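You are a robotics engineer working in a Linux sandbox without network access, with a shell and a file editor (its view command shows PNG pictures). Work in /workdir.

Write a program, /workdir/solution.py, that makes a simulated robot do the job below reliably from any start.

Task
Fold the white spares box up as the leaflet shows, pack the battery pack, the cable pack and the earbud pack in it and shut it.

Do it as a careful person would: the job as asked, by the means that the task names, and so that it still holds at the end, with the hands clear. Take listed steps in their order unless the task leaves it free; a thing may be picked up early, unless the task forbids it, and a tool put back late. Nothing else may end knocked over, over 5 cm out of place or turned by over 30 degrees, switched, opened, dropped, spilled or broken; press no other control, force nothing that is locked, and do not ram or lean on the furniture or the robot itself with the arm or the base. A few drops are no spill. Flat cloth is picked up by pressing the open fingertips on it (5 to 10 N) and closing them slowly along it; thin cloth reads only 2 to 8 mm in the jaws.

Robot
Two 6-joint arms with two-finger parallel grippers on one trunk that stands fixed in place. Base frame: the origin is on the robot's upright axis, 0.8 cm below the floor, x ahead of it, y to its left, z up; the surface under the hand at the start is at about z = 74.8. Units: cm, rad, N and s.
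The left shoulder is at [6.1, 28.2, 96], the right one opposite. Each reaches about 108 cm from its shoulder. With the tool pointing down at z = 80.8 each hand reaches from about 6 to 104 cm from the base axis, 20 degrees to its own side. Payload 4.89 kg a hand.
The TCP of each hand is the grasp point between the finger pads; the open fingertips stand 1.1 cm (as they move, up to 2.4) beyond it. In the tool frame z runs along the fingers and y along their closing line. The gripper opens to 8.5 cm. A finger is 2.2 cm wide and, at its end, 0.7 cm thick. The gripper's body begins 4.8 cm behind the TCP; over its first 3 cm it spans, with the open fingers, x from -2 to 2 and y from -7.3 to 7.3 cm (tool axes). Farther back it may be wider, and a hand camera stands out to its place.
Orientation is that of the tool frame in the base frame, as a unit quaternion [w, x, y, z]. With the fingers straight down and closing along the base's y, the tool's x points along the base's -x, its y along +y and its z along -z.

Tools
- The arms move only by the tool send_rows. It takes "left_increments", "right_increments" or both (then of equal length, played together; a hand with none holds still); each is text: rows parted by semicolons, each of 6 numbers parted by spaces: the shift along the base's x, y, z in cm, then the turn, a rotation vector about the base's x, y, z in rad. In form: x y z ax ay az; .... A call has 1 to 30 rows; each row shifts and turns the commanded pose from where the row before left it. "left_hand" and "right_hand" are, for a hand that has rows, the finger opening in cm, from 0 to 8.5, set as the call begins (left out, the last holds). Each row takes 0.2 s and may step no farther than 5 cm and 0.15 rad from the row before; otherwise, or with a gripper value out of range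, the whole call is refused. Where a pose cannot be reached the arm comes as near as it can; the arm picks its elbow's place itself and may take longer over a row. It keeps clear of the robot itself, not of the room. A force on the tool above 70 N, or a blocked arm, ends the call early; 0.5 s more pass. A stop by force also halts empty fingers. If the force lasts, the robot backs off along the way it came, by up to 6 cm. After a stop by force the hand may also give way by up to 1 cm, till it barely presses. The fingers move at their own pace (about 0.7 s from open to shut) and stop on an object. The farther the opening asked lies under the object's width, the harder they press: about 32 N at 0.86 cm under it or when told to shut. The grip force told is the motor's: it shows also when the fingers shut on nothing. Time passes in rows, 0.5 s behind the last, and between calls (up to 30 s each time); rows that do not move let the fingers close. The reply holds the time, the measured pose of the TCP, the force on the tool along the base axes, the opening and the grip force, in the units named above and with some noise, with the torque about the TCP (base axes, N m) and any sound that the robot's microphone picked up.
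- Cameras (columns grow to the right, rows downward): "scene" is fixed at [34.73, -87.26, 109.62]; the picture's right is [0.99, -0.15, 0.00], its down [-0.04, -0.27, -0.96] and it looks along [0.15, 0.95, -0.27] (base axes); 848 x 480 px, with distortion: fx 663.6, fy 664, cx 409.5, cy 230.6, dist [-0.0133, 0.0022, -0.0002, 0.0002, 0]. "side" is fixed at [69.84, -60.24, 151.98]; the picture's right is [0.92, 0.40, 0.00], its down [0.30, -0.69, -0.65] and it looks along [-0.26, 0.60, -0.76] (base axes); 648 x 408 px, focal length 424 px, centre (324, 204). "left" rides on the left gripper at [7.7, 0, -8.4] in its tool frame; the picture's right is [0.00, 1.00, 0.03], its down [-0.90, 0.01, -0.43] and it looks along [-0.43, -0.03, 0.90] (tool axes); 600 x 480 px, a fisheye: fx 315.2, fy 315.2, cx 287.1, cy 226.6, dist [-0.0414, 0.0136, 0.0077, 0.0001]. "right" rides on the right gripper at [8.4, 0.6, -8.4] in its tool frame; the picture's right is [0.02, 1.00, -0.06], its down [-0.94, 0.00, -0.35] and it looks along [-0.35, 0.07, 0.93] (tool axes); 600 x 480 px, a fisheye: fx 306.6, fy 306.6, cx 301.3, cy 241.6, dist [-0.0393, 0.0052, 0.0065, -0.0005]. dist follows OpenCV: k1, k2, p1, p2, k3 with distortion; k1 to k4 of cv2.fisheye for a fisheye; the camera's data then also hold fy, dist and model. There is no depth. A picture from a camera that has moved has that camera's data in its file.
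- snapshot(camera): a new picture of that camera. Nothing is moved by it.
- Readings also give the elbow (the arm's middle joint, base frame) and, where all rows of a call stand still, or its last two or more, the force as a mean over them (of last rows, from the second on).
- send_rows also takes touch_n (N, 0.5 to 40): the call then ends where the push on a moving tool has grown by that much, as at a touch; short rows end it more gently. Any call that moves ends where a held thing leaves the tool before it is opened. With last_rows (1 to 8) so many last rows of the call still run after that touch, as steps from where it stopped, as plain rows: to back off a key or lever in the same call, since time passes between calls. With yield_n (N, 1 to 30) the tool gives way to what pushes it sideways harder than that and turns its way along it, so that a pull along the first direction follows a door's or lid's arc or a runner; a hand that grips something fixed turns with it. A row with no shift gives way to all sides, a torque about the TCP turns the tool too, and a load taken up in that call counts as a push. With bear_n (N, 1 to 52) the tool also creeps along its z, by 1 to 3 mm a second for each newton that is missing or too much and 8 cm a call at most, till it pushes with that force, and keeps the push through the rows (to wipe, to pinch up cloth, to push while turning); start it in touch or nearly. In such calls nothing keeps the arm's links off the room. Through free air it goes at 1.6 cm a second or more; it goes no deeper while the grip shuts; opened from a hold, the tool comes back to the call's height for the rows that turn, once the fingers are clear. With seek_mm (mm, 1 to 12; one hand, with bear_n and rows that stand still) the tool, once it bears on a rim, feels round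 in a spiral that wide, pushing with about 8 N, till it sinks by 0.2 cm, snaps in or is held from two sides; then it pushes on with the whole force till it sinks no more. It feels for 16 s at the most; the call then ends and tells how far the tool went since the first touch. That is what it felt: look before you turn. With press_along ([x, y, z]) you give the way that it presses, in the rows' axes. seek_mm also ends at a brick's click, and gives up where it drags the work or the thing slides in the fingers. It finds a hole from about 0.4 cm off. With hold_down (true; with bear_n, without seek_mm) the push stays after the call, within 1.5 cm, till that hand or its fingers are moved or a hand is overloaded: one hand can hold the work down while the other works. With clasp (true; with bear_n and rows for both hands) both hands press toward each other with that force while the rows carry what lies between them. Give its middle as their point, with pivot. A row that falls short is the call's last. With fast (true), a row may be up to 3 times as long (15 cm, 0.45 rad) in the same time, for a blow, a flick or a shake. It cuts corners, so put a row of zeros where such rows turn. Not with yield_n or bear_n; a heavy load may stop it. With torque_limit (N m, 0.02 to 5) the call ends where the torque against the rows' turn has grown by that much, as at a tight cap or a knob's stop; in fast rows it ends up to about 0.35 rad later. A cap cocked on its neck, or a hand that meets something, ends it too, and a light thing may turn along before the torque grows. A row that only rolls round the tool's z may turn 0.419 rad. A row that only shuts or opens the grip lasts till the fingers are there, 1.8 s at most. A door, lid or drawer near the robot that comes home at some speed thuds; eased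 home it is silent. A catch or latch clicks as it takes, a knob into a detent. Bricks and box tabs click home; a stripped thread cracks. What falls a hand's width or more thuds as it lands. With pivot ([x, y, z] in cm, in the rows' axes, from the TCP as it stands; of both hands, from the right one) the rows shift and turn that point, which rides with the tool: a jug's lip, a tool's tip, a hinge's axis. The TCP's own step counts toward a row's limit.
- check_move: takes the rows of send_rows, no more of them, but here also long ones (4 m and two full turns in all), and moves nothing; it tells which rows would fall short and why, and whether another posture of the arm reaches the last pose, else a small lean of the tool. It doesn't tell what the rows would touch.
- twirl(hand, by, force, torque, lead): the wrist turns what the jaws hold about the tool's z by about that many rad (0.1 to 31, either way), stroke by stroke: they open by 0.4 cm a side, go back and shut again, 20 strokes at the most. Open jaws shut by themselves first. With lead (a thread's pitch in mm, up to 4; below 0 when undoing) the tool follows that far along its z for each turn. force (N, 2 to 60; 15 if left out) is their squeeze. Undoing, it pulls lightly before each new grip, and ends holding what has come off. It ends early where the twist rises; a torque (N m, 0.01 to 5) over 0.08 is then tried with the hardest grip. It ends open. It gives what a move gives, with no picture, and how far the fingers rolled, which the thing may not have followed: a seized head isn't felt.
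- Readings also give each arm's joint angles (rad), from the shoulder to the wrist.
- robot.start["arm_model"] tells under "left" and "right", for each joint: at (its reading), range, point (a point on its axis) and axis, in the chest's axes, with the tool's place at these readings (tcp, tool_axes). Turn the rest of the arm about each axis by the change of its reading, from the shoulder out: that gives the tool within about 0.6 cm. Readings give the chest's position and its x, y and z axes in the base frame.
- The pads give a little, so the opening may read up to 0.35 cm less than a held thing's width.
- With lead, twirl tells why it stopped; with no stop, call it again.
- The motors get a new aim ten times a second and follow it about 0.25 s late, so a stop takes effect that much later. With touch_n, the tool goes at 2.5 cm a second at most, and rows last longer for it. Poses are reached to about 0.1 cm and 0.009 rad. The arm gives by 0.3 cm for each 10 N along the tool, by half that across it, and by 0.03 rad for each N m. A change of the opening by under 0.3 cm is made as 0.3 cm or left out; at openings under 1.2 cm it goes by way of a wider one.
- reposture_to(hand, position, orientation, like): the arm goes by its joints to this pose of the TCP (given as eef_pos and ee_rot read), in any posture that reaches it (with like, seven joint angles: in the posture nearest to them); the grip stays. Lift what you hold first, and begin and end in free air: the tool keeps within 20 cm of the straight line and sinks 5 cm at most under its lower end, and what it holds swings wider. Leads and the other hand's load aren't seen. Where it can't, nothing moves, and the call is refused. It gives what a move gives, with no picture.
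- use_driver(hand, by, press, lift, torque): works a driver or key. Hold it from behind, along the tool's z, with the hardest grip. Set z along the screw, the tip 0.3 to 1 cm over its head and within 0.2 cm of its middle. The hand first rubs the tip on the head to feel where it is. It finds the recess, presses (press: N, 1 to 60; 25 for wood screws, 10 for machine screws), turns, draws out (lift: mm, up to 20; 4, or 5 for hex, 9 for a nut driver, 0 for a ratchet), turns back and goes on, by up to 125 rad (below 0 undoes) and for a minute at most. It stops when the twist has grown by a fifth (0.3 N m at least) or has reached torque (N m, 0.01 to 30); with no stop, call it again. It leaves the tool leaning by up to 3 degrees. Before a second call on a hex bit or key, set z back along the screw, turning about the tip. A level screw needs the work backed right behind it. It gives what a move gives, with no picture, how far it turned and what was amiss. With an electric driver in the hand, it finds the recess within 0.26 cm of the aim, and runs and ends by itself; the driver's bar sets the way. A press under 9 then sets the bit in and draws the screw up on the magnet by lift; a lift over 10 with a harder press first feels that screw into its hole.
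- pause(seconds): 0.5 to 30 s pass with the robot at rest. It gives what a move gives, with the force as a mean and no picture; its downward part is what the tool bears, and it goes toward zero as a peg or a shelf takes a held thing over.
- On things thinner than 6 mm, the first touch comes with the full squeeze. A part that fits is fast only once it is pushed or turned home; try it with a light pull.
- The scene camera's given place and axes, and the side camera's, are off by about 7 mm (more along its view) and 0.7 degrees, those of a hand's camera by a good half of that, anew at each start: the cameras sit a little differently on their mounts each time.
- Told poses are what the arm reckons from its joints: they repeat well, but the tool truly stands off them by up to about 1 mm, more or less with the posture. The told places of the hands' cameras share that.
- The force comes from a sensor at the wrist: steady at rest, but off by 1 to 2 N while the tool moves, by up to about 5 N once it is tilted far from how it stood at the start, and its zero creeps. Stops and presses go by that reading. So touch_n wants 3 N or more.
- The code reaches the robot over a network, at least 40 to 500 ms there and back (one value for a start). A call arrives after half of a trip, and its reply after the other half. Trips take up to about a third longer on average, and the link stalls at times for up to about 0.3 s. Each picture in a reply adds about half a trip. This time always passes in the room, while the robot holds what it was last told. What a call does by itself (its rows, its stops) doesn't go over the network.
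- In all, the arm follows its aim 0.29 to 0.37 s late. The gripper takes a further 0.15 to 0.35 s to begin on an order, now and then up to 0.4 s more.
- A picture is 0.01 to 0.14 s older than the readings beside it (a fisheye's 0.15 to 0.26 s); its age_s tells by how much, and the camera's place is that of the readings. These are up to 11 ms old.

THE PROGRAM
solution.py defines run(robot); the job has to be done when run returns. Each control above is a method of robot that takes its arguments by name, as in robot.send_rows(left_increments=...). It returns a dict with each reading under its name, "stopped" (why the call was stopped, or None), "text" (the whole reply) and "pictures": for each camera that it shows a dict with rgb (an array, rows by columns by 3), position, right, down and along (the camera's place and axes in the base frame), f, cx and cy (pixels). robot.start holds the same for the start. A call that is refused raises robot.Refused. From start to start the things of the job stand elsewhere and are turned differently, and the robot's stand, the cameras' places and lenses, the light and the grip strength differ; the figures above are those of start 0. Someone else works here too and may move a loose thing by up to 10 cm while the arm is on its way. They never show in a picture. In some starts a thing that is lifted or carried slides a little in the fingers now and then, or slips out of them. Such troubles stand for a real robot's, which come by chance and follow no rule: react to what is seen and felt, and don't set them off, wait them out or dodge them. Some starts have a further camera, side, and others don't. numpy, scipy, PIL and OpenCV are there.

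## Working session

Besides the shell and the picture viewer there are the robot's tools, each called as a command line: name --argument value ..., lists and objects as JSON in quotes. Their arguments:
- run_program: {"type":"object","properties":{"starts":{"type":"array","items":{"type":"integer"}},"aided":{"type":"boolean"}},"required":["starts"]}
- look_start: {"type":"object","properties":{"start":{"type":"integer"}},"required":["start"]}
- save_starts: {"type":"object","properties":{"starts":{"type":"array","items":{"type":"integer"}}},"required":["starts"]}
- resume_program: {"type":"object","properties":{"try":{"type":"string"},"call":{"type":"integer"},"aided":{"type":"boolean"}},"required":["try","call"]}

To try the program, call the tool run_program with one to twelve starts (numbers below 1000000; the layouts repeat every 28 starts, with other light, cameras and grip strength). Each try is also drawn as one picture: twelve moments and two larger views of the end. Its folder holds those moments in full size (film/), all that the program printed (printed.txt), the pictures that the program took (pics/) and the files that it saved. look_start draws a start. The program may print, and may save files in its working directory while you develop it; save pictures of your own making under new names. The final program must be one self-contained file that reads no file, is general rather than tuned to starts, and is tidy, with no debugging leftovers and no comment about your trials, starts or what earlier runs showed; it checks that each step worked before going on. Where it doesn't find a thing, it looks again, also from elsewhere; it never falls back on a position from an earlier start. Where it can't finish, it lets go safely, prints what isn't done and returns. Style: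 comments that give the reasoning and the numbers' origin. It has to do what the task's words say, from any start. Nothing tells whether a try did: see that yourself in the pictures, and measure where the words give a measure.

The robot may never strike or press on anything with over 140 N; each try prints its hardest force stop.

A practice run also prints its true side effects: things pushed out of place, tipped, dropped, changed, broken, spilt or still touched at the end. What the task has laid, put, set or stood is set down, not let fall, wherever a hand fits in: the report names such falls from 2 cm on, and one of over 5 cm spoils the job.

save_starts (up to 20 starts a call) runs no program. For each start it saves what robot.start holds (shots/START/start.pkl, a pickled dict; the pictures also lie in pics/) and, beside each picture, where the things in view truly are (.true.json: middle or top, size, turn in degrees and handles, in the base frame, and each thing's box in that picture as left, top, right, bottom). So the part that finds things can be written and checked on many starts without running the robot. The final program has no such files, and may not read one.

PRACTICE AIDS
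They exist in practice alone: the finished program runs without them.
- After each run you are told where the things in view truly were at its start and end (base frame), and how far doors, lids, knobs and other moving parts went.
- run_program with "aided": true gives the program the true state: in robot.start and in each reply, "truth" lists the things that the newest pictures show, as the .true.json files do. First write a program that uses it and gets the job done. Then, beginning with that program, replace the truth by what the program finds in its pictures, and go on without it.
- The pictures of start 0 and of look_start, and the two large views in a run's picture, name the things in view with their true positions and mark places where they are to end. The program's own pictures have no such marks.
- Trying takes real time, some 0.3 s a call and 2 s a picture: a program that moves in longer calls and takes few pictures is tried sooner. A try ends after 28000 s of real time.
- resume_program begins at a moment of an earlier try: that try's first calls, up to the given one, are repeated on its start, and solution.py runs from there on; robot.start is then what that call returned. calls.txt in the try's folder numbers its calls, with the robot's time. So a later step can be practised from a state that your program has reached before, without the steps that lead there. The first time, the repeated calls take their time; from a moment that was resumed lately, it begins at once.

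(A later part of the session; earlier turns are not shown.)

```bash
cd /workdir; cat src/place.py; cat old/table_v2.py | sed -n '/^def find_packs/,/^def find_patch/p'
```

```text
# ---------------------------------------------------------------- the workplace

OUTLINE = cv2.convexHull(np.vstack(list(RIMS.values()))[:, :2].astype(np.float32))
OUTLINE_POINTS = rim_points(OUTLINE[:, 0], 3)


def gap_to_blank(box, point):
    return -cv2.pointPolygonTest(OUTLINE, tuple(map(float, in_box(box, point)[:2])), True)


def leaning(hand, degrees=0):
    """Tool axes in the box frame: fingers down, the body and camera toward the hand's own side."""
    out = X * SIGN[hand]
    return tool_axes(-swing(Z, out, degrees), out)


class Workplace:
    """Knows where the box, the packs and the free table are, and moves the hands among them."""

    def __init__(self, robot):
        self.arms = Arms(robot)
        self.mounts = {hand: np.zeros(6) for hand in HANDS}
        self.box = dict(x=55, y=0, z=74.5, yaw=-90)     # just the middle of the space to search
        self.table, self.packs, self.views = None, {}, []
        self.loads = {}         # for a hand that has taken a pack, that pack's size between the jaws

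    # ---- moving

    def at(self, point, axes, on_tool=TIP):
        """The pose that puts a point of the tool on a point of the box frame."""
        R = frame_of(self.box)[1] @ axes
        return in_base(self.box, point) - R @ on_tool, R

    def where(self, hand, on_tool=TIP):
        p, R = self.arms.aim[hand]
        return in_box(self.box, p + R @ on_tool)

    def felt(self, hand):
        return self.arms.force(hand) @ frame_of(self.box)[1]

    def travel(self, goals, height=10, grip=None):
        """Up till the fingertips are `height` over the table, across, and down to the goals."""
        def raised(p, R):
            return p + Z * max(0, self.box["z"] + height - (p + R @ TIP)[2]), R

        up = {hand: raised(*self.arms.aim[hand]) for hand in goals}
        if any(self.where(hand)[2] < height - 0.5 for hand in goals):
            self.arms.follow([up])
        over, halfway = {hand: raised(*goals[hand]) for hand in goals}, {}
        for hand in goals:
            # The shortest turn may lead past the wrist's stop; this pose picks the way round.
            (p0, R0), (p1, R1) = up[hand], over[hand]
            roll = wrist_roll(hand, p1, R1[:, 0]) - wrist_roll(hand, p0, R0[:, 0])
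            by = roll + wrap(heading(R1[:, 0]) - heading(R0[:, 0]) - roll)
            halfway[hand] = (p0 + p1) / 2, turn(Z, by / 2) @ R0
        self.arms.follow([halfway, over], grip=grip)
        # The way down is felt, since things may have been moved after the last look.
        if any(over[hand][0][2] > goals[hand][0][2] + 0.1 for hand in goals):
            if self.arms.follow([goals], step=0.5, touch_n=8):
                raise Failed("something is in the hand's way")
        if self.arms.miss(goals) > 0.15:
            self.arms.make_good(goals)

    def park(self, hand):
        """Out of the other hand's way."""
        place = vec(48, 0, self.box["z"] + 32) + 42 * OWN_SIDE[hand]
        if np.linalg.norm(place - self.arms.aim[hand][0]) > 1:
            self.travel({hand: (place, tool_axes(-Z, OWN_SIDE[hand]))}, height=17)

    def press_on(self, hand, spot, axes, newton):
        """Hold the card down there with the lowest corner of the shut fingertips."""
        corner = TIP - np.sign(np.round(axes[2], 3)) * (1.1, 0.7, 0)
        self.arms.ease(hand)
        self.travel({hand: self.at(spot + 2.5 * Z, axes, corner)}, grip=0)
        self.arms.move(hand, self.at(spot + 0.9 * Z, axes, corner))
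        if not self.arms.touch(hand, -1.8 * Z, step=0.3):
            raise Failed("the card is not under the holding hand")
        self.arms.bear(hand, newton)

    # ---- looking

    def snap(self, *hands):
        self.arms.wait()        # pictures are older than the poses beside them
        return [View(hand, self.arms.ask("snapshot", camera=hand)["pictures"][hand], self.arms.pose(hand),
                     self.arms.opening(hand), self.mounts[hand]) for hand in hands]

    def look_from(self, middle, apart, height, cameras=OWN_SIDE):
        """Two views, from hands that hang open to the left and right of that place."""
        for hand in HANDS:
            self.arms.ease(hand)
        middle = vec(*middle[:2], self.box["z"] + height)
        self.travel({hand: (middle + OWN_SIDE[hand] * apart / 2, tool_axes(-Z, cameras[hand]))
                     for hand in HANDS}, height=15, grip=8.5)
        return self.snap(*HANDS)

    def look_round(self):
        """Four views from above the leaflet's top, which cover the whole table."""
        return (self.look_from(42 * X, 40, 44, {hand: -X for hand in HANDS})
                + self.look_from(56 * X, 56, 42))

    def survey(self):
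        """Find the flat blank, the table's height and extent, and the packs."""
        self.arms.follow([{hand: (p + vec(-4, 0, 8), R) for hand, (p, R) in self.arms.aim.items()}])
        loose = dict(x=3, y=3, yaw=10)
        for _ in range(3):
            views = self.look_round()
            guesses = [search_box(view, {**self.box, "x": 55, "y": 0}, 40, range(0, 360, 4)) for view in views]
            self.box, _ = max((fit_box(views, box, loose) for box in guesses), key=lambda fit: fit[1])
            # The blank's known outline, seen from six places, also shows how the cameras sit.
            views += self.look_from(in_base(self.box, MIDDLE), 30, 27)
            self.box, share = fit_box(views, self.box, {**loose, "z": 1}, self.mounts.values())
            if share > 0.85:
                break
        else:
            raise Failed("the flat box is not to be found")
        # Its height they can't tell from their own; that is felt.
        hand = "left" if self.box["y"] > 0 else "right"
        self.park(OTHER[hand])
        self.travel({hand: (in_base(self.box, 5.5 * Z), tool_axes(-Z, OWN_SIDE[hand]))}, grip=0)
        if not self.arms.touch(hand, -6 * Z):
            raise Failed("the table is not where it was seen")
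        self.box["z"] += self.where(hand)[2] - HALF
        self.arms.shift(hand, 8 * Z)
        self.box, _ = fit_box(views, self.box, loose, self.mounts.values())
        self.table = Table(views[:4], self.box)
        self.packs = find_packs(views, self.table, self.box)

    def locate(self, folds=(), *outcomes):
        """Look at the box, and measure its place and those folds' angles anew.

        Each outcome gives angles that the last step may have left it with. The one that is seen
        is taken, or none if the box looks as it did before.
        """
        # Sides, ears and wings stand upright over other card, so they hardly show in the silhouette.
        by_edges = [name for name in folds if name.startswith(HANDS)]
        loose = {"x": 2, "y": 2, "yaw": 5, **{name: 20 for name in folds if name not in by_edges}}
        guesses = [{**self.box, **outcome} for outcome in (*outcomes, {})]
        yaws = self.box["yaw"] + np.arange(-44, 45, 4)
        for apart, height, enough in ((30, 27, 0.7), (30, 40, 0.75), (26, 30, 0.6)):
            views = self.views = self.look_from(in_base(self.box, MIDDLE), apart, height)
            fits = [fit_box(views, box, loose) for box in guesses]
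            if max(share for _, share in fits) < 0.75:      # someone may have moved it
                fits += [fit_box(views, search_box(view, box, 14, yaws), loose)
                         for view in views for box in guesses]
            box, share = max(fits, key=lambda fit: fit[1])
            if share > enough:
                for name in by_edges:
                    box[name] = measure_fold(views, box, name, range(-60 if "ear" in name else 0, 111, 2))
                self.box = box
                return
        raise Failed("the box is not to be found")

    def update_pack(self, name):
        """Take the pack's place from the last look at the box, or else search for it."""
        self.packs.pop(name, None)
        self.packs.update(find_packs(self.views, self.table, self.box))
        if name not in self.packs:
            self.find_pack(name)

    def find_pack(self, name):
        """Search the whole table from high up, and then either half of it from nearer by."""
        for y in (0, 26, -26, 0):
            views = self.look_from(vec(self.box["x"], y), 30, 32) if y else self.look_round()
            self.packs.update(find_packs(views, self.table, self.box))
            if name in self.packs:
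                return
        raise Failed("the %s is not to be found" % name)

    # ---- handling packs

    CARRY = 4.8         # a carried pack's height: just over the box's walls, in case it slips out
    PACK_TCP = 2.5      # the TCP over a held pack's bottom: the fingertips end 0.4 above that

    def hand_for(self, point):
        """The hand on that side of the box, unless its elbow would have to fold too tightly."""
        hand = "left" if point[1] > in_base(self.box, MIDDLE)[1] else "right"
        return hand if np.linalg.norm(from_shoulder(hand, point)) > 29 else OTHER[hand]

    def over_pack(self, pack, side, height):
        """The pose that high over the grip on a pack, with the camera to that side."""
        bottom = self.box["z"] + (HALF if in_tray(self.box, pack["middle"], pack["middle"] + Z) else -HALF)
        return vec(*pack["middle"][:2], bottom + self.PACK_TCP + height), tool_axes(-Z, side)

    def best_grip(self, hand, name, pack):
        """The side for the camera, the pack's size between the jaws, and the room beside each finger."""
        card = card_rims(self.box)[0]
        things = np.vstack([card[card[:, 2] > self.box["z"] + 0.5], [self.table.grid.corner]]
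                           + [pack_rim(other) for key, other in self.packs.items() if key != name])
        heights, grips = things[:, 2] - self.box["z"], []
        for quarter in range(4):
            side, size = turn(Z, 90 * quarter) @ pack["across"], pack["width" if quarter % 2 else "length"]
            ahead, aside, _ = ((things - pack["middle"]) @ tool_axes(-Z, side)).T
            # The fingers' links spread out from 5 cm up, and the camera hangs 9 cm up.
            spread = np.where(heights < 5, size / 2 + 0.6 + 0.1 * heights, 7.3)
            room = np.where(abs(ahead) < 1.4, abs(aside) - spread, 2).min()
            camera, roll = pack["middle"] + 8 * side, abs(wrist_roll(hand, pack["middle"], side))
            camera_room = min(self.table.room_at(camera) - 2,
                              np.where(heights > 8, np.hypot(ahead - 7, aside) - 6, 0).min(),
                              np.hypot(camera[0] - 6, abs(camera[1]) - 30) - 22)      # from either shoulder
            drawback = (roll + 5000 * (roll > 155) - 30 * camera_room + 1000 * (size > pack["width"])
                        + 3000 * np.clip(0.5 - room, 0, 1))
            grips.append((drawback, side, size, np.clip(room / 2, 0.35, 1)))
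        return min(grips, key=lambda grip: grip[0])[1:]

    def holds_pack(self, hand):
        """Slack jaws close little by little, so as not to crush a carton, till they press or prove empty."""
        arms = self.arms
        while hand in self.loads and arms.reply[hand + "_grip_force"] < 9:
            if arms.grip[hand] < self.loads[hand] - 1.3:
                del self.loads[hand]
            else:
                arms.set_grip(hand, min(arms.grip[hand], self.loads[hand] + 0.7) - 0.37)
        return hand in self.loads

    def look_at_pack(self, name):
        """Find the pack with a hand that hangs right over it. Returns that hand."""
        for _ in range(5):
            if name not in self.packs:
                self.find_pack(name)
            known = self.packs.pop(name)
            hand = self.hand_for(known["middle"])
            self.park(OTHER[hand])
            self.travel({hand: self.over_pack(known, self.best_grip(hand, name, known)[0], 6)}, height=15, grip=8.5)
            pack = find_packs(self.snap(hand), self.table, self.box).get(name)
            if pack:
                self.packs[name] = pack
                if np.linalg.norm(pack["middle"] - known["middle"]) < 2:
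                    return hand
        raise Failed("the %s is not where it was seen" % name)

    def pick_up(self, hand, name):
        """Take the pack that the hand has just looked at. Tells whether it is held across its width."""
        arms, pack = self.arms, self.packs[name]
        side, size, room = self.best_grip(hand, name, pack)
        turning = side @ arms.aim[hand][1][:, 0] < 0.9
        self.travel({hand: self.over_pack(pack, side, 6)}, height=15 if turning else 0, grip=min(8.5, size + 2 * room))
        if arms.touch(hand, -6 * Z, newton=5, step=0.5):
            arms.shift(hand, 0.6 * Z)       # the fingers grow longer as they close
        self.loads[hand] = size
        if not self.holds_pack(hand):
            raise Failed("it is no longer there")
        self.loads[hand] = arms.opening(hand) + 0.1     # the pads give a little
        arms.shift(hand, self.CARRY * Z, step=1.2)
        if not self.holds_pack(hand):
            raise Failed("it has slipped out")
        return size == pack["width"]

    def set_down(self, hand, highest=np.inf):
        """Lower the held pack till it stands, and let go unless it stands higher than that."""
        arms = self.arms
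        if not self.holds_pack(hand):
            raise Failed("it has slipped out")
        arms.touch(hand, (self.PACK_TCP - 0.4 - self.where(hand, 0 * Z)[2]) * Z, step=0.3)
        if self.where(hand, 0 * Z)[2] - self.PACK_TCP > highest:
            return False
        arms.set_grip(hand, min(8.5, self.loads.pop(hand) + 0.6))
        arms.shift(hand, 5 * Z, step=1)
        return True

    def let_go(self):
        """After trouble: put down or release what the hands hold, and lift them clear."""
        arms = self.arms
        for hand in HANDS:
            if self.holds_pack(hand):
                self.set_down(hand)
            elif 0.15 < arms.opening(hand) < 5:
                arms.set_grip(hand, 5)
        for hand in sorted(HANDS, key=lambda h: h in arms.bearing):     # the holding hand goes last
            arms.ease(hand)
            arms.shift(hand, max(0, 16 - self.where(hand)[2]) * Z, step=1.5)

    def carry_aside(self, hand, name, is_free):
        """Take the pack just lifted to the nearest place of the table that `is_free` and has room for a hand."""
        pack, table = self.packs[name], self.table
        places = table.grid.points[::4, ::4][((table.support > 6) & (table.room > 9))[::4, ::4]] + PACK_H * Z
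        for place in sorted(places, key=lambda p: np.linalg.norm(p - pack["middle"])):
            if (is_free(place) and 32 < np.linalg.norm(from_shoulder(hand, place)) < 78
                    and all(np.linalg.norm(place - p["middle"]) > 11 for p in self.packs.values() if p is not pack)):
                self.arms.shift(hand, place - pack["middle"], step=2)
                pack["middle"] = place
                return
def find_packs(views, table, box):
    """The packs that lie on the table or in the box in these views, by name."""
    grid = Grid(table.grid.points.mean(axis=(0, 1)) + PACK_H * Z, 64, 0.5)
    signs, shown = [], []
    for view in views:
        logs, eye = view.sample(view.logs, grid.points), view.picture["position"]
        inside = in_tray(box, grid.points, eye)
        beside = (depth_in(footprint(grid, box, eye), grid.cell) < -0.8) & (table.support > 1)
        # The orange pack can have much the wood's colour, so fine white print counts as well.
        ground = np.where(inside, table.white[view.hand], table.wood[view.hand])
        signs.append(np.minimum(abs(tint(logs) - ground), 0.3)
                     + 2 * np.minimum(cv2.morphologyEx(logs[..., 1], cv2.MORPH_TOPHAT, disc(5)), 0.3))
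        shown.append(view.shows(grid.points) & (inside | beside))
    sign = np.ma.median(np.ma.array(signs, mask=~np.array(shown)), axis=0).filled(0)
    sign = cv2.blur(sign, (9, 9)) * (table.support > 2.5) * np.any(shown, axis=0)
    packs = {}
    for _ in range(8):
        peak = np.unravel_index(np.argmax(sign), sign.shape)
        if sign[peak] < 0.05:
            break
        own = [view for view, seen in zip(views, shown) if seen[peak]]
        sign[np.linalg.norm(grid.points - grid.points[peak], axis=2) < 4.5] = 0
        near = grid.points[peak]
        pack = fit_pack(own, near + 2 * HALF * Z * in_tray(box, near, near + Z))
        face = Grid(pack["middle"], 1.5, 0.25).points
        colour = np.mean([tint(view.sample(view.logs, face)).mean() - table.white[view.hand] for view in own])
        name = max(PACK_HUES, key=lambda n: np.cos(np.angle(colour) - np.radians(PACK_HUES[n])))
        if abs(colour) > 0.2 and pack["contrast"] > packs.get(name, {"contrast": 0.3})["contrast"]:
            packs[name] = {**pack, "colour": colour}
    return packs


def find_patch(view, table, box, near, colour):
```

```bash
cd /workdir; cat src/fold.py | head -340
```

```text
# ---------------------------------------------------------------- the job

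def upright_fingers(out, camera_out=True):
    """Shut upright fingers whose narrow side faces a panel's edge, and that side's tip."""
    return (tool_axes(-Z, out), NAIL) if camera_out else (tool_axes(-Z, -out), TIP + 1.1 * X)


def on_front(wall, top, inner, r):
    """The point `r` along the inner wall's outer face, with the front's three folds at these angles."""
    return (-WALL_Y * Y + WALL_H * swing(-Y, Z, wall) + TOP_W * swing(-Y, Z, wall + top)
            + r * swing(-Y, Z, wall + top + inner) - HALF * swing(Z, Y, wall + top + inner))


def on_lid(wall, lid, r):
    """The point `r` along the lid's outer face, with the back wall and lid at these angles."""
    return WALL_Y * Y + WALL_H * swing(Y, Z, wall) + r * swing(Y, Z, wall + lid) - HALF * swing(Z, -Y, wall + lid)


def on_flap(lid, flap, r):
    """The same for the flap, with the back wall upright."""
    return (WALL_Y * Y + WALL_H * Z + LID_D * swing(Z, -Y, lid) + r * swing(Z, -Y, lid + flap)
            + HALF * swing(Y, Z, lid + flap))


def slot_middle(slot, width):
    """The packs lie side by side, within 8.5 cm of the middle, which leaves room for the lid's wings."""
    return vec(slot * (8.4 - width / 2), 0.2, 0)


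# The folds' angles once the inner wall's tabs have locked the tray, and once the flap is tucked in.
TRAY = {"front wall": 89, "wall top": 88, "inner wall": 90,
        **{side + part: 89 for side in HANDS for part in (" side", " front ear", " back ear")}}
SHUT = {"back wall": 87, "lid": 94, "flap": 86}
# With its back crease bent, the open box has two ways to rest.
ON_LID, ON_FLOOR = {"floor": 42, "back wall": 0}, {"floor": 0, "back wall": 40}

# The left tool's axes in the box frame while it holds the box; they lean it out of the right hand's way.
FLOOR_HOLD = tool_axes(-(Z + 0.36 * Y - 0.25 * X), -Y)      # on the floor, behind the front wall
FRONT_HOLD = tool_axes(-(Z - 0.55 * X - 0.22 * Y), -Y)      # on the front wall's top
BACKING = tool_axes(-(Z - 0.6 * X + 0.6 * Y), -X)           # behind the back wall
WRIST = 26.6        # from the fingertips back to the wrist's middle, by the arm's model

# What each part of the work needs, in the box frame: points that must be on the table, points
# that must be clear of the leaflet, and the fingertips' most awkward poses.
WORK = {
    "front": {
        "on table": vec((-16, -7, 0), (16, -7, 0), (-8, 18, 0), (8, 18, 0)),
        "clear": np.vstack([OUTLINE_POINTS, 23 * X, -23 * X]),
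        "left": [(vec(-5.5, 3, 10), FLOOR_HOLD)],
        "right": [(vec(3, y, z), tool_axes(-swing(Z, -Y, lean), X))
                  for y, z, lean in ((-12.5, 8, 40), (-12.5, 3.5, 40), (-6, 4, 56))],
    },
    "leaves": {
        "on table": vec((-10, -2, 0), (10, -2, 0), (-12, 20, 0), (12, 20, 0)),
        "clear": vec((-22, 15, 0), (22, 15, 0), (-8, 23, 0), (8, 23, 0), (2, 25.5, 0)),
        "left": [(vec(-14, 16, 10), leaning("left"))],
        "right": [(vec(2, 25.5, 10), tool_axes(-Z, -Y))],
    },
    "lid": {
        "on table": vec((-10, -6, 0), (10, -6, 0), (-10, 6, 0), (10, 6, 0)),
        "clear": vec((-17, 15, 0), (0, 23, 0)),
        "left": [(vec(0, 7.5, 3), BACKING)],
        "right": [(vec(0, 14.5, 16), turn(X, -5) @ leaning("right"))],
    },
}


class Job(Workplace):
    """A crease springs back by half its angle, 70 to 80 degrees at most, so most are overfolded."""

    def __init__(self, robot):
        super().__init__(robot)
        self.places = {}            # where the box is to lie for each part of the work
        self.handle = None          # the side by which it is slid
        self.packed = {}            # the slots of the packs in the box: -1, 0 or 1 from left to right

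    def attempt(self, what, action):
        """Tells whether the action ran through."""
        try:
            action()
            return True
        except Failed as trouble:
            print("Trouble with the %s: %s" % (what, trouble))
            self.let_go()
            return False

    def achieve(self, work, action, least, *outcomes, confirmed=lambda: True):
        """Act and look, till the folds in `least` stand at those angles or more."""
        for _ in range(4):
            if work:
                self.make_room(work)
            self.attempt(" and ".join(least), action)
            self.locate(least, *outcomes)
            if all(self.box[name] >= least[name] for name in least) and confirmed():
                return
            self.packs.update(find_packs(self.views, self.table, self.box))     # one may be in the way now
            self.clear_packs(self.box)
        raise Failed("the %s would not stay folded" % " and ".join(least))

    # ---- single panels

    def peel(self, hand, hinge, out, length, degrees, camera_out=True):
        """Lift a panel that lies flat on the table. Returns the crease's point as it was felt.

        No finger gets under flat card, so the fingers press on its cut edge with about 13 N and
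        take it up by friction. That is barely enough; rocking them from corner to corner first
        walks the edge up the pad, till the push itself helps to raise the panel.
        """
        arms, (axes, nail) = self.arms, upright_fingers(out, camera_out)
        own_side = OWN_SIDE[hand] @ frame_of(self.box)[1]
        toward_robot = -X @ frame_of(self.box)[1]
        way = -np.sign(np.cross(Z, out) @ (own_side + 0.5 * toward_robot))     # away from the other hand

        def cocked(yaw, roll):
            return turn(Z, way * yaw) @ turn(out, way * roll) @ axes

        def push_back():
            return (self.felt(hand) - zero) @ out

        def press(point, axes, newton, steps):
            """Go on from that point till the edge pushes back so hard; the blank creeps meanwhile."""
            arms.move(hand, self.at(point, axes, nail), step=0.2)
            for _ in range(steps):
                if abs(newton - push_back()) < 2.5:
                    break
                point = point - out * np.clip((newton - push_back()) * arms.GIVE, -0.25, 0.25)
                arms.move(hand, self.at(point, axes, nail), step=0.2)
            return point

        def come_down(depth):
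            """Set the tips down beside the edge. Returns where the edge should be met."""
            arms.move(hand, self.at(beside + 0.5 * Z, cocked(8, 0), nail))
            gap, push = 0.7, frame_of(self.box)[1] @ -out
            if not arms.touch(hand, -1.1 * Z, step=0.15):
                # Past the table's edge the card may duck away, so they go lower, if there is room.
                arms.move(hand, self.at(beside - depth * Z, cocked(8, 0), nail))
            elif push[:2] @ unit(from_shoulder(hand, arms.aim[hand][0])) < 0.75:
                # They must bear on the table: a millimetre higher the full push rides over the card.
                arms.shift(hand, -0.07 * Z)
            else:
                # Pushed away from the shoulder they would dig in and chatter, so they hover up to the edge.
                arms.shift(hand, 0.1 * Z)
                arms.touch(hand, push, step=0.12)
                arms.shift(hand, -0.17 * Z)
                gap = 0
            if self.where(hand, nail)[2] > 0.02:
                raise Failed("its edge is not where it was seen")
            return self.where(hand, nail) - gap * out

        beside = hinge + out * (length + 0.7)
        self.travel({hand: self.at(beside + 2.5 * Z, cocked(8, 0), nail)}, grip=0)
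        zero = self.felt(hand)
        for depth in (0.55, 0.2, 0.55):
            edge = press(come_down(depth) - 0.2 * out, cocked(8, 0), 11, 6) + 0.25 * out + 0.07 * Z
            arms.move(hand, *[self.at(edge - bite * out + rise * Z, cocked(yaw, roll), nail)
                              for yaw, roll, bite, rise in (
                                  (8, 5, 0.3, 0.08), (8, 10, 0.3, 0.17), *[(8, 15, 0.3, 0.25)] * 2,
                                  (3, 15, 0.35, 0.25), (-3, 15, 0.35, 0.25), (-8, 15, 0.3, 0.25),
                                  (-8, 8, 0.35, 0.2), (-8, 0, 0.4, 0.15))], step=0.1)
            if push_back() > 3.5:
                centre = press(edge - 0.5 * out + 0.2 * Z, axes, 15, 4) - out * length - 0.2 * Z
                arms.move(hand, *[self.at(centre + length * swing(out, Z, a), axes, nail)
                                  for a in np.linspace(12 / length, degrees, 7)], step=0.2)
                if push_back() > 2.5:       # so it has come along
                    return centre + 15 * arms.GIVE * out + HALF * Z
            arms.shift(hand, 0.5 * Z)
            arms.move(hand, self.at(beside + (length + 0.5) * Z, cocked(8, 0), nail))
        raise Failed("it would not lift")

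    def fold_leaf(self, name, hand, anchor, hinge, length, degrees):
        """Fold a panel by that much and let it spring back, while the other hand holds the anchor."""
        arms, out, axes = self.arms, PANELS[name][2], frame_of(self.box)[1]
        # The wrist can't turn the camera to the far side. And where the hands would stand one
        # behind the other, they are set a little apart.
        camera_out = (axes @ out)[0] < 0.7
        own_side = OWN_SIDE[hand] @ axes
        aside = (own_side - out * (own_side @ out)) * (0.8 if name == "flap" else 1)
        hinge = hinge + 2.5 * aside
        fingers = upright_fingers(out, camera_out)

        def against(angle):
            up = swing(out, Z, angle)
            return self.at(hinge + length * up - HALF * swing(Z, -out, angle) - 0.15 * out
                           - 0.85 * (Z if angle < 90 else up), *fingers)

        self.press_on(OTHER[hand], anchor - 2 * out - 3.5 * aside,
                      tool_axes(-swing(Z, -own_side, 33), -own_side), 42)
        if self.box.get(name, 0) < 30:
            hinge = self.peel(hand, hinge, out, length, 50 if name == "flap" else 30, camera_out)
        else:
            self.travel({hand: against(30)}, grip=0)
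        angles = np.linspace(75 if name == "flap" else 48, min(degrees, 166), 12)
        arms.move(hand, *map(against, angles), step=0.4)
        for angle in range(171, degrees + 1, 5):        # the last bit may bind
            if np.linalg.norm(arms.force(hand)) < 33:
                arms.move(hand, against(angle), step=0.2)
        arms.move(hand, *[against(a) for a in np.linspace(degrees - 30, min(degrees / 2, 90) - 25, 4)], step=1)

    def fold_side(self, side, hand, work=None):
        # Overfolding the side bends its ears outward, against the flat walls.
        name, hinge = side + " side", SIGN[side] * SIDE_X * X
        self.achieve(work, lambda: self.fold_leaf(name, hand, 0 * X, hinge, WALL_H, 176),
                     {name: 76}, {name: 89, side + " front ear": -41, side + " back ear": -41})

    # ---- bringing the blank round

    def lack(self, box, work):
        """By how many cm that place for the box lacks table, room or reach for that work."""
        support = self.table.support_at(in_base(box, WORK[work]["on table"])).min()
        room = self.table.room_at(in_base(box, WORK[work]["clear"])).min()
        lack = max(0, 2 - support) + max(0, 2 - room)
        for hand in HANDS:
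            wrists = in_base(box, [tip - WRIST * axes[:, 2] for tip, axes in WORK[work][hand]])
            # An arm is stretched at 90 cm, and its wrist meets the trunk at x = 10.
            farthest = max(np.linalg.norm(from_shoulder(hand, wrist)) for wrist in wrists)
            lack += max(0, 12 - wrists[:, 0].min(), farthest - 87)
        return lack

    def in_reach(self, box, work):
        return all(self.arms.can_reach(hand, [(in_base(box, tip - axes @ TIP), frame_of(box)[1] @ axes)
                                              for tip, axes in WORK[work][hand]]) for hand in HANDS[::-1])

    def choose_place(self, work):
        """Where the box can lie for that work, and best for the later parts too."""
        def cost(box):
            later = list(WORK)[list(WORK).index(work) + 1:]
            in_the_way = sum(gap_to_blank(box, pack["middle"]) < 7.5 for pack in self.packs.values())
            # The front strip's end is hard to lift where it lies right at the table's edge.
            at_edge = max(0, 2.5 - abs(self.table.support_at(in_base(box, -14 * Y)))) * (work == "front")
            return (10 * self.lack(box, work) + sum(self.lack(box, part) for part in later) + 3 * in_the_way + at_edge
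                    + 0.1 * abs(box["x"] - 54) + 0.3 * abs(box["y"]) + 0.2 * abs(box["yaw"] + 95))

        if work != "front" and self.lack(self.box, work) < 0.7 and self.in_reach(self.box, work):
            return dict(self.box)
        # The front is toward the robot; at other angles the two wrists come too near each other.
        places = [{**self.box, "x": x, "y": y, "yaw": yaw} for x in range(34, 76) for y in range(-15, 13, 3)
                  for yaw in range(-109, -87 if work == "front" else -73, 7)]
        for box in sorted(places, key=cost)[:200]:
            if self.in_reach(box, work):
                return box
        raise Failed("there is no place in reach to fold the box")

    def slide_path(self, goal):
        """The blank's places on its way there: turning about its middle, and off the leaflet."""
        start, end = in_base(self.box, MIDDLE), in_base(goal, MIDDLE)
        by, path = wrap(goal["yaw"] - self.box["yaw"]), []
        for share in np.arange(1, 16) / 16:
            yaw = self.box["yaw"] + share * by
            x, y, _ = start + share * (end - start) - turn(Z, yaw) @ MIDDLE
            options = [{**goal, "x": x - back, "y": y, "yaw": yaw} for back in (0, 1, -1, 2, -2, 3, -3, 4, 5, 6)]
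            path.append(max(options, key=lambda b: min(2, self.table.room_at(in_base(b, OUTLINE_POINTS)).min())))
        return path + [{**goal, "yaw": self.box["yaw"] + by}]

    def clear_packs(self, goal):
        """Put aside the packs that the sliding blank or the folding hands would meet."""
        path = self.slide_path(goal)

        def is_free(place, extra=1.5):
            return (gap_to_blank(goal, place) >= 7.5 + extra
                    and all(gap_to_blank(box, place) > 5 + extra for box in [self.box] + path))

        def move(name):
            hand = self.look_at_pack(name)
            self.pick_up(hand, name)
            self.carry_aside(hand, name, is_free)
            self.set_down(hand)

        for name in PACK_HUES:
            if name not in self.packs:
                self.find_pack(name)
            for _ in range(3):
                if name not in self.packed and not is_free(self.packs[name]["middle"], 0):
                    self.attempt(name, lambda: move(name))
                    self.locate()
                    self.update_pack(name)

    def handiest_side(self):
        """The side, and the hand for it, that has most room beside it where the blank lies now."""
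        def room(side):
            spot = in_base(self.box, 16 * SIGN[side] * X)
            return min(self.table.support_at(spot) + 1, self.table.room_at(spot) - 3,
                       *[np.linalg.norm(spot - pack["middle"]) - 6 for pack in self.packs.values()])

        side = max(HANDS, key=room)
        return side, "left" if (frame_of(self.box)[1] @ X)[1] * SIGN[side] > 0 else "right"

    def slide(self, path):
        """Take the box by its raised side and slide it along these places."""
        arms, handle = self.arms, vec(SIGN[self.handle] * (SIDE_X + 0.1), 0, 2.2 if self.packed else 1.3)
        halfway = path[len(path) // 2]
        spot = in_base(halfway, handle)
        hand = "left" if spot[1] > 0 else "right"
        axes = tool_axes(-Z, min((Y, -Y), key=lambda v: abs(wrist_roll(hand, spot, frame_of(halfway)[1] @ v))))
        self.park(OTHER[hand])
        self.travel({hand: self.at(handle, axes)}, height=14, grip=4.5)
        arms.set_grip(hand, 0)
        if arms.opening(hand) > 0.15:
            arms.move(hand, *[(in_base(box, handle + 0.1 * Z + TIP), frame_of(box)[1] @ axes) for box in path],
                      step=1.2)
            self.box.update({key: path[-1][key] for key in ("x", "y", "yaw")})
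        arms.set_grip(hand, 4.5)

    def make_room(self, work):
        """See to it that the box lies where that work can be done, also if someone has moved it."""
        if work not in self.places:
            self.places[work] = self.choose_place(work)
        goal = self.places[work]
        for _ in range(6):
            by = abs(wrap(goal["yaw"] - self.box["yaw"]))
            if by < 5 and np.hypot(goal["x"] - self.box["x"], goal["y"] - self.box["y"]) < 1.3:
                return
            self.rock("floor", "back wall")
            self.clear_packs(goal)
            path = self.slide_path(goal)
            self.attempt("box", lambda: self.slide(path if by < 110 else path[:len(path) // 2]))    # the wrist's range
            self.locate()
        raise Failed("the box would not slide to its working place")

    def raise_sides(self):
        """Leaflet, picture 2. The first side then is the handle by which the blank is brought round."""
        self.places["front"] = self.choose_place("front")
        self.locate()
        self.clear_packs(self.places["front"])
        self.handle, hand = self.handiest_side()
        self.fold_side(self.handle, hand)
        self.fold_side(OTHER[self.handle], OTHER[self.handle], "front")

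    # ---- ears and front

    def sweep_ear(self, hand, name):
        """Shut fingers sweep the ear round; it comes back to about square.

        They push low down, far out and at first slowly: else the side gives way instead, and the
        ear's lower corner digs into the wall beneath it.
        """
        out, end = X * SIGN[hand], PANELS[name][2]

        def spot(angle, height=0.55):
```

```bash
cd /workdir; cat src/fold.py | sed -n '341,640p'
```

```text
            return self.at(out * SIDE_X + end * EAR_Y + height * Z + 4.2 * swing(end, -out, angle), leaning(hand))

        # Overfolding the side has bent its ears outward by about 45 degrees. A front ear must
        # stay short of square, to lie close to the front wall.
        self.travel({hand: spot(-110)}, height=6, grip=0)
        for angles, step in (((-90, -70), 0.7), (range(-55, 21, 15), 0.22),
                             (np.linspace(35, 152 if "back" in name else 138, 8), 0.45)):
            self.arms.move(hand, *[spot(a) for a in angles], step=step)
        self.arms.move(hand, *[spot(a) for a in (110, 85, 60)], spot(50, 6), step=1.5)

    def fold_ears(self):
        """Leaflet, picture 3."""
        for hand in HANDS:
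            ears = [hand + " front ear", hand + " back ear"]

            def sweep():
                self.press_on(OTHER[hand], -2 * SIGN[hand] * X, leaning(OTHER[hand], 28), 30)
                for ear in ears:
                    if self.box.get(ear, 0) < 65:
                        self.sweep_ear(hand, ear)

            self.achieve("front", sweep, dict.fromkeys(ears, 65), dict.fromkeys(ears + [hand + " side"], 84))

    def jaws(self, point, lean, opening):
        """The right hand's jaws across the front wall, the inner finger's tip at that point."""
        return self.at(3 * X + point - swing(Y, Z, lean) * opening / 2, tool_axes(-swing(Z, -Y, lean), X),
                       Z * tip_length(opening))

    def hold_floor(self):
        self.press_on("left", vec(-5.5, 2, 0), FLOOR_HOLD, 40)

    def curl_strip(self):
        """The front strip is lifted by its end, which bends it at the wall's top edge."""
        self.press_on("left", vec(-1, 3, 0), leaning("left", 28), 42)     # in line, so that the blank doesn't turn
        self.peel("right", -LID_Y * Y, -Y, 4.38, 55)
        self.arms.move("right", self.at(vec(0, -8.3, 3.6), *upright_fingers(-Y)), step=0.3)
        self.arms.move("right", self.at(vec(0, -12.5, 4), *upright_fingers(-Y)), step=1)

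    def lead_wall_up(self):
        """Now the strip stands steeply enough for the jaws, which lead the wall up by it."""
        arms, start = self.arms, max(0, self.box.get("front wall", 0))

        def by_strip(wall):
            axes = tool_axes(-swing(Z, Y, wall / 3.5), X)
            return self.at(3 * X + on_front(wall, 80 + wall / 3.5 - wall, 10, 0.6), axes,
                           TIP - HALF * np.sign(axes[1, 1]) * Y)

        self.hold_floor()
        self.travel({"right": self.jaws(vec(0, -7, 1.9 + start / 20), 0, 6.5)}, grip=6.5)
        arms.move("right", by_strip(start + 2), step=0.2, grip=0)
        arms.move("right", *[by_strip(wall) for wall in (*np.linspace(start + 10, 91, 7), 91, 91, 70, 48)], step=0.4)
        arms.set_grip("right", 5)

    def raise_front(self):
        """Leaflet, picture 4."""
        self.achieve("front", self.curl_strip, {"wall top": 32}, {"wall top": 42})
        self.achieve("front", self.lead_wall_up, {"front wall": 30}, {"front wall": 42, "wall top": 44})

    def pinch_front(self):
        """The open jaws take the strip over the ears and shut it like a book."""
        arms, hand = self.arms, "right"
        self.hold_floor()
        self.travel({hand: self.jaws(vec(0, -10, 5.1), 40, 4.3)}, grip=4.3)
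        arms.move(hand, self.jaws(vec(0, -7, 5.4), 47, 4.3), self.jaws(on_front(90, 45, 2, 2.4), 55, 4.3), step=0.4)
        for top, inner, height in ((65, 3, 2.4), (80, 7, 2.1), (88, 14, 1.8), (90, 26, 1.5), (90, 40, 1.4),
                                   (90, 55, 1.4), (88, 72, 1.4)):
            outer = vec(0, -WALL_Y - HALF, height)
            span = on_front(90, top, inner, 2.8) - outer
            opening, lean = np.linalg.norm(span), max(0, heading(span[1:]))
            arms.move(hand, self.jaws(outer + span, lean, opening), step=0.2, grip=opening - 0.2)
        # The tabs drag on the floor, so the last bit takes a grip right at the wall's foot. Going
        # down presses them on harder; rising a little as the jaws shut eases them.
        arms.move(hand, self.jaws(vec(0, outer[1] + 2, 0.55), 0, 2), step=0.2, grip=2)
        for _ in range(4):
            arms.move(hand, self.jaws(vec(0, outer[1] + 1.2, 0.95), 0, 1.2), step=0.1, grip=0)
            arms.wait(1)
            opening = arms.opening(hand)
            if opening < 1.1:       # three layers of card
                break
            arms.move(hand, self.jaws(vec(0, outer[1] + opening + 0.3, 0.45), 0, opening + 0.5), step=0.1,
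                      grip=opening + 0.5)
        # The tabs are now past their slots. With a push on the wall's top they drop in as the jaws open.
        self.press_on("left", vec(-6, -5.1, 4.3), tool_axes(-(Z - 0.5 * X), -Y), 25)
        arms.set_grip(hand, 6)

    def roll_inner_wall(self):
        """Leaflet, picture 5. Tabs that are only wedged keep the wall up too, so they must be heard."""
        self.arms.heard = ""
        self.achieve("front", self.pinch_front, {"front wall": 75}, TRAY,
                     {"front wall": 48, "wall top": 52, "inner wall": 52}, confirmed=lambda: "click" in self.arms.heard)
        self.box.update(TRAY)

    # ---- back wall and lid

    def push_tray_up(self):
        """With the lid held down, the tray is pushed up on end against it."""
        arms, crease = self.arms, WALL_Y * Y + 2 * X

        def against(angle, bite=0.3):
            return self.at(crease + turn(X, -angle) @ vec(0, bite - 2 * WALL_Y - HALF, 2.9), *upright_fingers(-Y))

        self.rock("back wall", "floor")
        start = max(0, self.box.get("floor", 0))
        self.press_on("left", vec(-1, 18, 0), leaning("left", 30), 35)
        self.travel({"right": against(start, -1)}, height=14, grip=0)
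        arms.move("right", against(start), step=0.3)
        arms.move("right", *[against(a) for a in np.linspace(start + 4, 93, 18)], step=0.5)
        arms.move("right", *[against(a) for a in range(87, 46, -8)], step=0.5)
        arms.move("right", against(44, -2), step=0.3)

    def fold_back_wall(self):
        """Leaflet, picture 6. The box stays on its lid, so that the wings can be folded on the table."""
        self.achieve("leaves", self.push_tray_up, {"floor": 33}, ON_LID, ON_FLOOR)

    def rock(self, onto, raised):
        """Take the tray by its side and rock the box over the back crease, `onto` that panel."""
        arms, crease, bend = self.arms, WALL_Y * Y, self.box.get(onto, 0)
        tilts = np.linspace(bend, 0, 6) if onto == "floor" else np.linspace(0, bend, 6)

        def grip(angle, back_off=0):
            return self.at(crease + turn(X, -angle) @ (vec(SIDE_X, 0.3, 2) - crease),
                           turn(X, 25 - angle) @ tool_axes(-Z, -Y), TIP + back_off * Z)

        def lead():
            self.travel({"right": grip(tilts[0], 4)}, height=14, grip=3.5)
            arms.move("right", grip(tilts[0]), step=1)
            arms.set_grip("right", 0)
            arms.move("right", *map(grip, tilts), step=0.5)
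            arms.set_grip("right", 3.5)
            arms.move("right", grip(tilts[-1], 4), step=1.5)

        if bend > 15:
            self.achieve(None, lead, {raised: bend / 2}, {raised: bend, onto: 0})

    def fold_lid_leaves(self):
        """Leaflet, picture 7. The flap is folded less: only its spring keeps the lid shut."""
        for name, hand, hinge, degrees, least, rest in (("left wing", "left", vec(-WING_X, 15.6, 0), 181, 84, 99),
                                                        ("right wing", "right", vec(WING_X, 15.6, 0), 181, 84, 99),
                                                        ("flap", "right", FLAP_Y * Y, 105, 35, 52)):
            def fold():
                self.rock("back wall", "floor")
                self.fold_leaf(name, hand, (15 if name == "flap" else 15.5) * Y, hinge, LEAF_H, degrees)

            self.achieve("leaves", fold, {name: least}, {name: rest}, {name: rest, **ON_FLOOR}, ON_FLOOR)
        self.rock("floor", "back wall")

    # ---- packing and shutting

    def lies_in(self, slot, pack):
        off = in_box(self.box, pack["middle"]) - slot_middle(slot, pack["width"])
        return abs(off[:2]).max() < 1.2 and abs(wrap(4 * (pack["yaw"] - self.box["yaw"]))) < 4 * 15

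    def off_the_box(self, place):
        return gap_to_blank(self.box, place) > 6 and in_box(self.box, place)[1] < 6

    def carry_in(self, name, slot):
        arms, hand = self.arms, self.look_at_pack(name)
        if not self.pick_up(hand, name):        # it lay too near a wall; it is taken anew from the open table
            self.carry_aside(hand, name, self.off_the_box)
            self.set_down(hand)
            return
        axes, (x, y, height) = tool_axes(-Z, -Y), self.where(hand)
        beside = self.at(vec(np.copysign(22, x), 0, height), axes)
        over_slot = self.at(slot_middle(slot, self.loads[hand]) + height * Z, axes)
        if y > WALL_Y and abs(x) < 20:          # round the raised lid
            arms.shift(hand, frame_of(self.box)[1] @ vec(np.copysign(20, x) - x, min(0, 22 - y), 0))
        if abs(x) > SIDE_X or abs(y) > WALL_Y:
            self.travel({hand: beside}, height=0)
        arms.move(hand, over_slot, step=2)
        if not self.set_down(hand, highest=1.6):
            arms.move(hand, over_slot, beside, step=2)
            self.set_down(hand)

    def lay_flat(self, name, pack):
        """A pack that falls on a side wall ends up on its edge beside that. If so, take it by its ends."""
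        self.locate()
        for hand in HANDS:
            wall, axes = SIGN[hand] * SIDE_X, frame_of(self.box)[1]
            self.park(OTHER[hand])
            self.travel({hand: self.at(vec(wall, 0, 15), leaning(hand), TIP + 8 * X)}, height=15, grip=8.5)
            (x, y, _), size = find_patch(self.snap(hand)[0], self.table, self.box, vec(wall, 0, 3.5), pack["colour"])
            if abs(x - wall) < pack["width"] / 2 and abs(size[1] - pack["length"]) < 1.3:
                away = np.sign(x - wall)        # a finger is 2.2 cm wide, and has to pass the wall
                middle = in_base(self.box, vec(wall + 1.65 * away, y, PACK_H))
                self.packs[name] = {**pack, "middle": middle, "yaw": self.box["yaw"], "across": axes @ X}
                self.pick_up(hand, name)
                self.carry_aside(hand, name, self.off_the_box)
                # Leaning by more than 20 degrees, it settles on its face.
                place, R = self.arms.aim[hand]
                self.arms.move(hand, (place, turn(axes @ Y, -32 * away) @ R))
                self.set_down(hand)
                return

    def pack_one(self, name):
        if name not in self.packs:
            self.find_pack(name)
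        # The nearer slots stay free for the packs that follow from this side, so none passes over another.
        sides = {key: in_box(self.box, pack["middle"])[0] > 0 for key, pack in self.packs.items()
                 if key not in self.packed}
        free = sorted({-1, 0, 1} - set(self.packed.values()), reverse=bool(sides[name]))
        slot, pack = free[list(sides.values()).count(sides[name]) - 1], self.packs[name]
        for tries in range(7):
            self.make_room("lid")
            laid = self.attempt(name, lambda: self.carry_in(name, slot))
            if not laid:
                self.attempt(name, lambda: self.lay_flat(name, pack))
            self.locate()
            self.update_pack(name)
            if not self.lies_in(slot, self.packs[name]):
                self.attempt(name, lambda: self.look_at_pack(name))
            # One that has fallen into its slot is lifted and set down properly, if it can be taken.
            if name in self.packs and self.lies_in(slot, self.packs[name]) and (laid or tries > 1):
                self.packed[name] = slot
                return
        raise Failed("the %s would not go in" % name)

    def pack_all(self):
        for name in PACK_HUES:
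            self.pack_one(name)

    def close_lid(self):
        """One finger of the open hand lowers the lid, the other tucks the flap in."""
        arms, hand = self.arms, "right"

        def fork(point, lean, opening=6):
            return self.at(point, turn(X, lean) @ leaning(hand), vec(0, -opening / 2, tip_length(opening)))

        def tuck(lid, flap, give=0):
            top, front = on_lid(90, lid, 7.9), on_flap(lid, flap, 2)
            opening = np.linalg.norm(top - front)
            arms.move(hand, fork(top + give * Y, heading((top - front)[1:]), opening), step=0.25, grip=opening)

        # The box would tip backward or slide, so the left hand leans on the front wall's top.
        self.press_on("left", vec(-5, -6.9, 3.6), FRONT_HOLD, 30)
        wall, lid = min(85, self.box["back wall"]), np.clip(self.box.get("lid", 0), 0, 55)
        self.travel({hand: fork(on_lid(wall, lid, LID_D) + vec(0, 1, -2.1), -5)}, height=16, grip=6)
        lid = min(lid, 30)      # its crease is already bent if this is not the first try
        arms.move(hand, *[fork(on_lid(a, lid, LID_D) - 2 * Z, lean)
                          for a, lean in np.linspace((wall + lid / 2, -6), (90, -15), 11)], step=1)
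        arms.move(hand, *[fork(on_lid(91, a, 8), -15 - a / 3) for a in (10, 20, 30, 39) if a > lid], step=0.5)
        tuck(39, 54)
        tuck(40, 68)
        # From here on the push goes backward: the left hand makes way, and backs the box from behind.
        arms.ease("left")
        axes = BACKING
        face = TIP - 0.7 * np.sign(axes[1, 1]) * Y
        arms.move("left", self.at(vec(-17, -6, 8), leaning("left", 28)), self.at(vec(-17, 10, 6), axes, face),
                  self.at(vec(0, 7.5, 2.6), axes, face))
        arms.move("left", self.at(vec(0, 5.75, 2.6), axes, face), step=0.5)
        for stage in ((47, 70), (54, 76), (62, 90, 0.1), (70, 103, 0.25), (77, 99, 0.2)):
            tuck(*stage)
        arms.shift(hand, frame_of(self.box)[1] @ vec(0, -1, 0.3), step=0.2)
        arms.move("left", self.at(vec(0, 7.5, 3), axes, face), self.at(vec(-17, 10, 6), axes, face))
        # The flap holds only once it is right in, so the finger stays on the lid while the hand shuts.
        arms.move(hand, fork(vec(0, -2.9, 6.1), -20, 3))
        arms.move(hand, *[fork(vec(0, -1.3, 5.5), -20, 0)] * 3, step=0.4, grip=0)
        arms.move(hand, self.at(vec(0, -2, 3.9), leaning(hand)), step=0.2)
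        arms.shift(hand, 3 * Z, step=0.5)

    def lid_is_flush(self):
        """Told by the lid's own edges. Shadows may put a shut box's silhouette off by a centimetre."""
        def contrast(angle):
            near = Grid(frame_of(self.box)[0], 1.4, 0.2).points.reshape(-1, 3)
            return max(edge_contrast(self.views, {**self.box, **SHUT, "lid": angle, "x": x, "y": y}, ["lid"])
                       for x, y, _ in near)

        return contrast(SHUT["lid"]) > max(contrast(82), contrast(74))

    def shut(self):
        """Leaflet, picture 8. A lid that is not tucked in springs open again before the look."""
        self.achieve("lid", self.close_lid, {"back wall": 70, "lid": 55}, SHUT,
                     {"back wall": 49, "lid": 45, "flap": 58}, confirmed=self.lid_is_flush)

    def steps(self):
        return [("finding the box and the packs", self.survey),
                ("raising the sides", self.raise_sides),
                ("folding the ears in", self.fold_ears),
                ("raising the front wall", self.raise_front),
                ("rolling the inner wall in", self.roll_inner_wall),
                ("raising the back wall", self.fold_back_wall),
                ("folding the lid's wings and flap", self.fold_lid_leaves),
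                ("packing the box", self.pack_all),
                ("shutting the lid", self.shut)]


def run(robot):
    job = Job(robot)
    steps = job.steps()
    try:
        while steps:
            steps[0][1]()
            del steps[0]
        print("The box is folded, packed and shut.")        # the last look has left the hands clear
    except Failed as trouble:
        print("Stopped: %s. Not done: %s." % (trouble, ", ".join(what for what, _ in steps)))
        try:
            job.let_go()
        except Failed as stop:
            print("The hands could not be lifted clear: %s." % stop)
```

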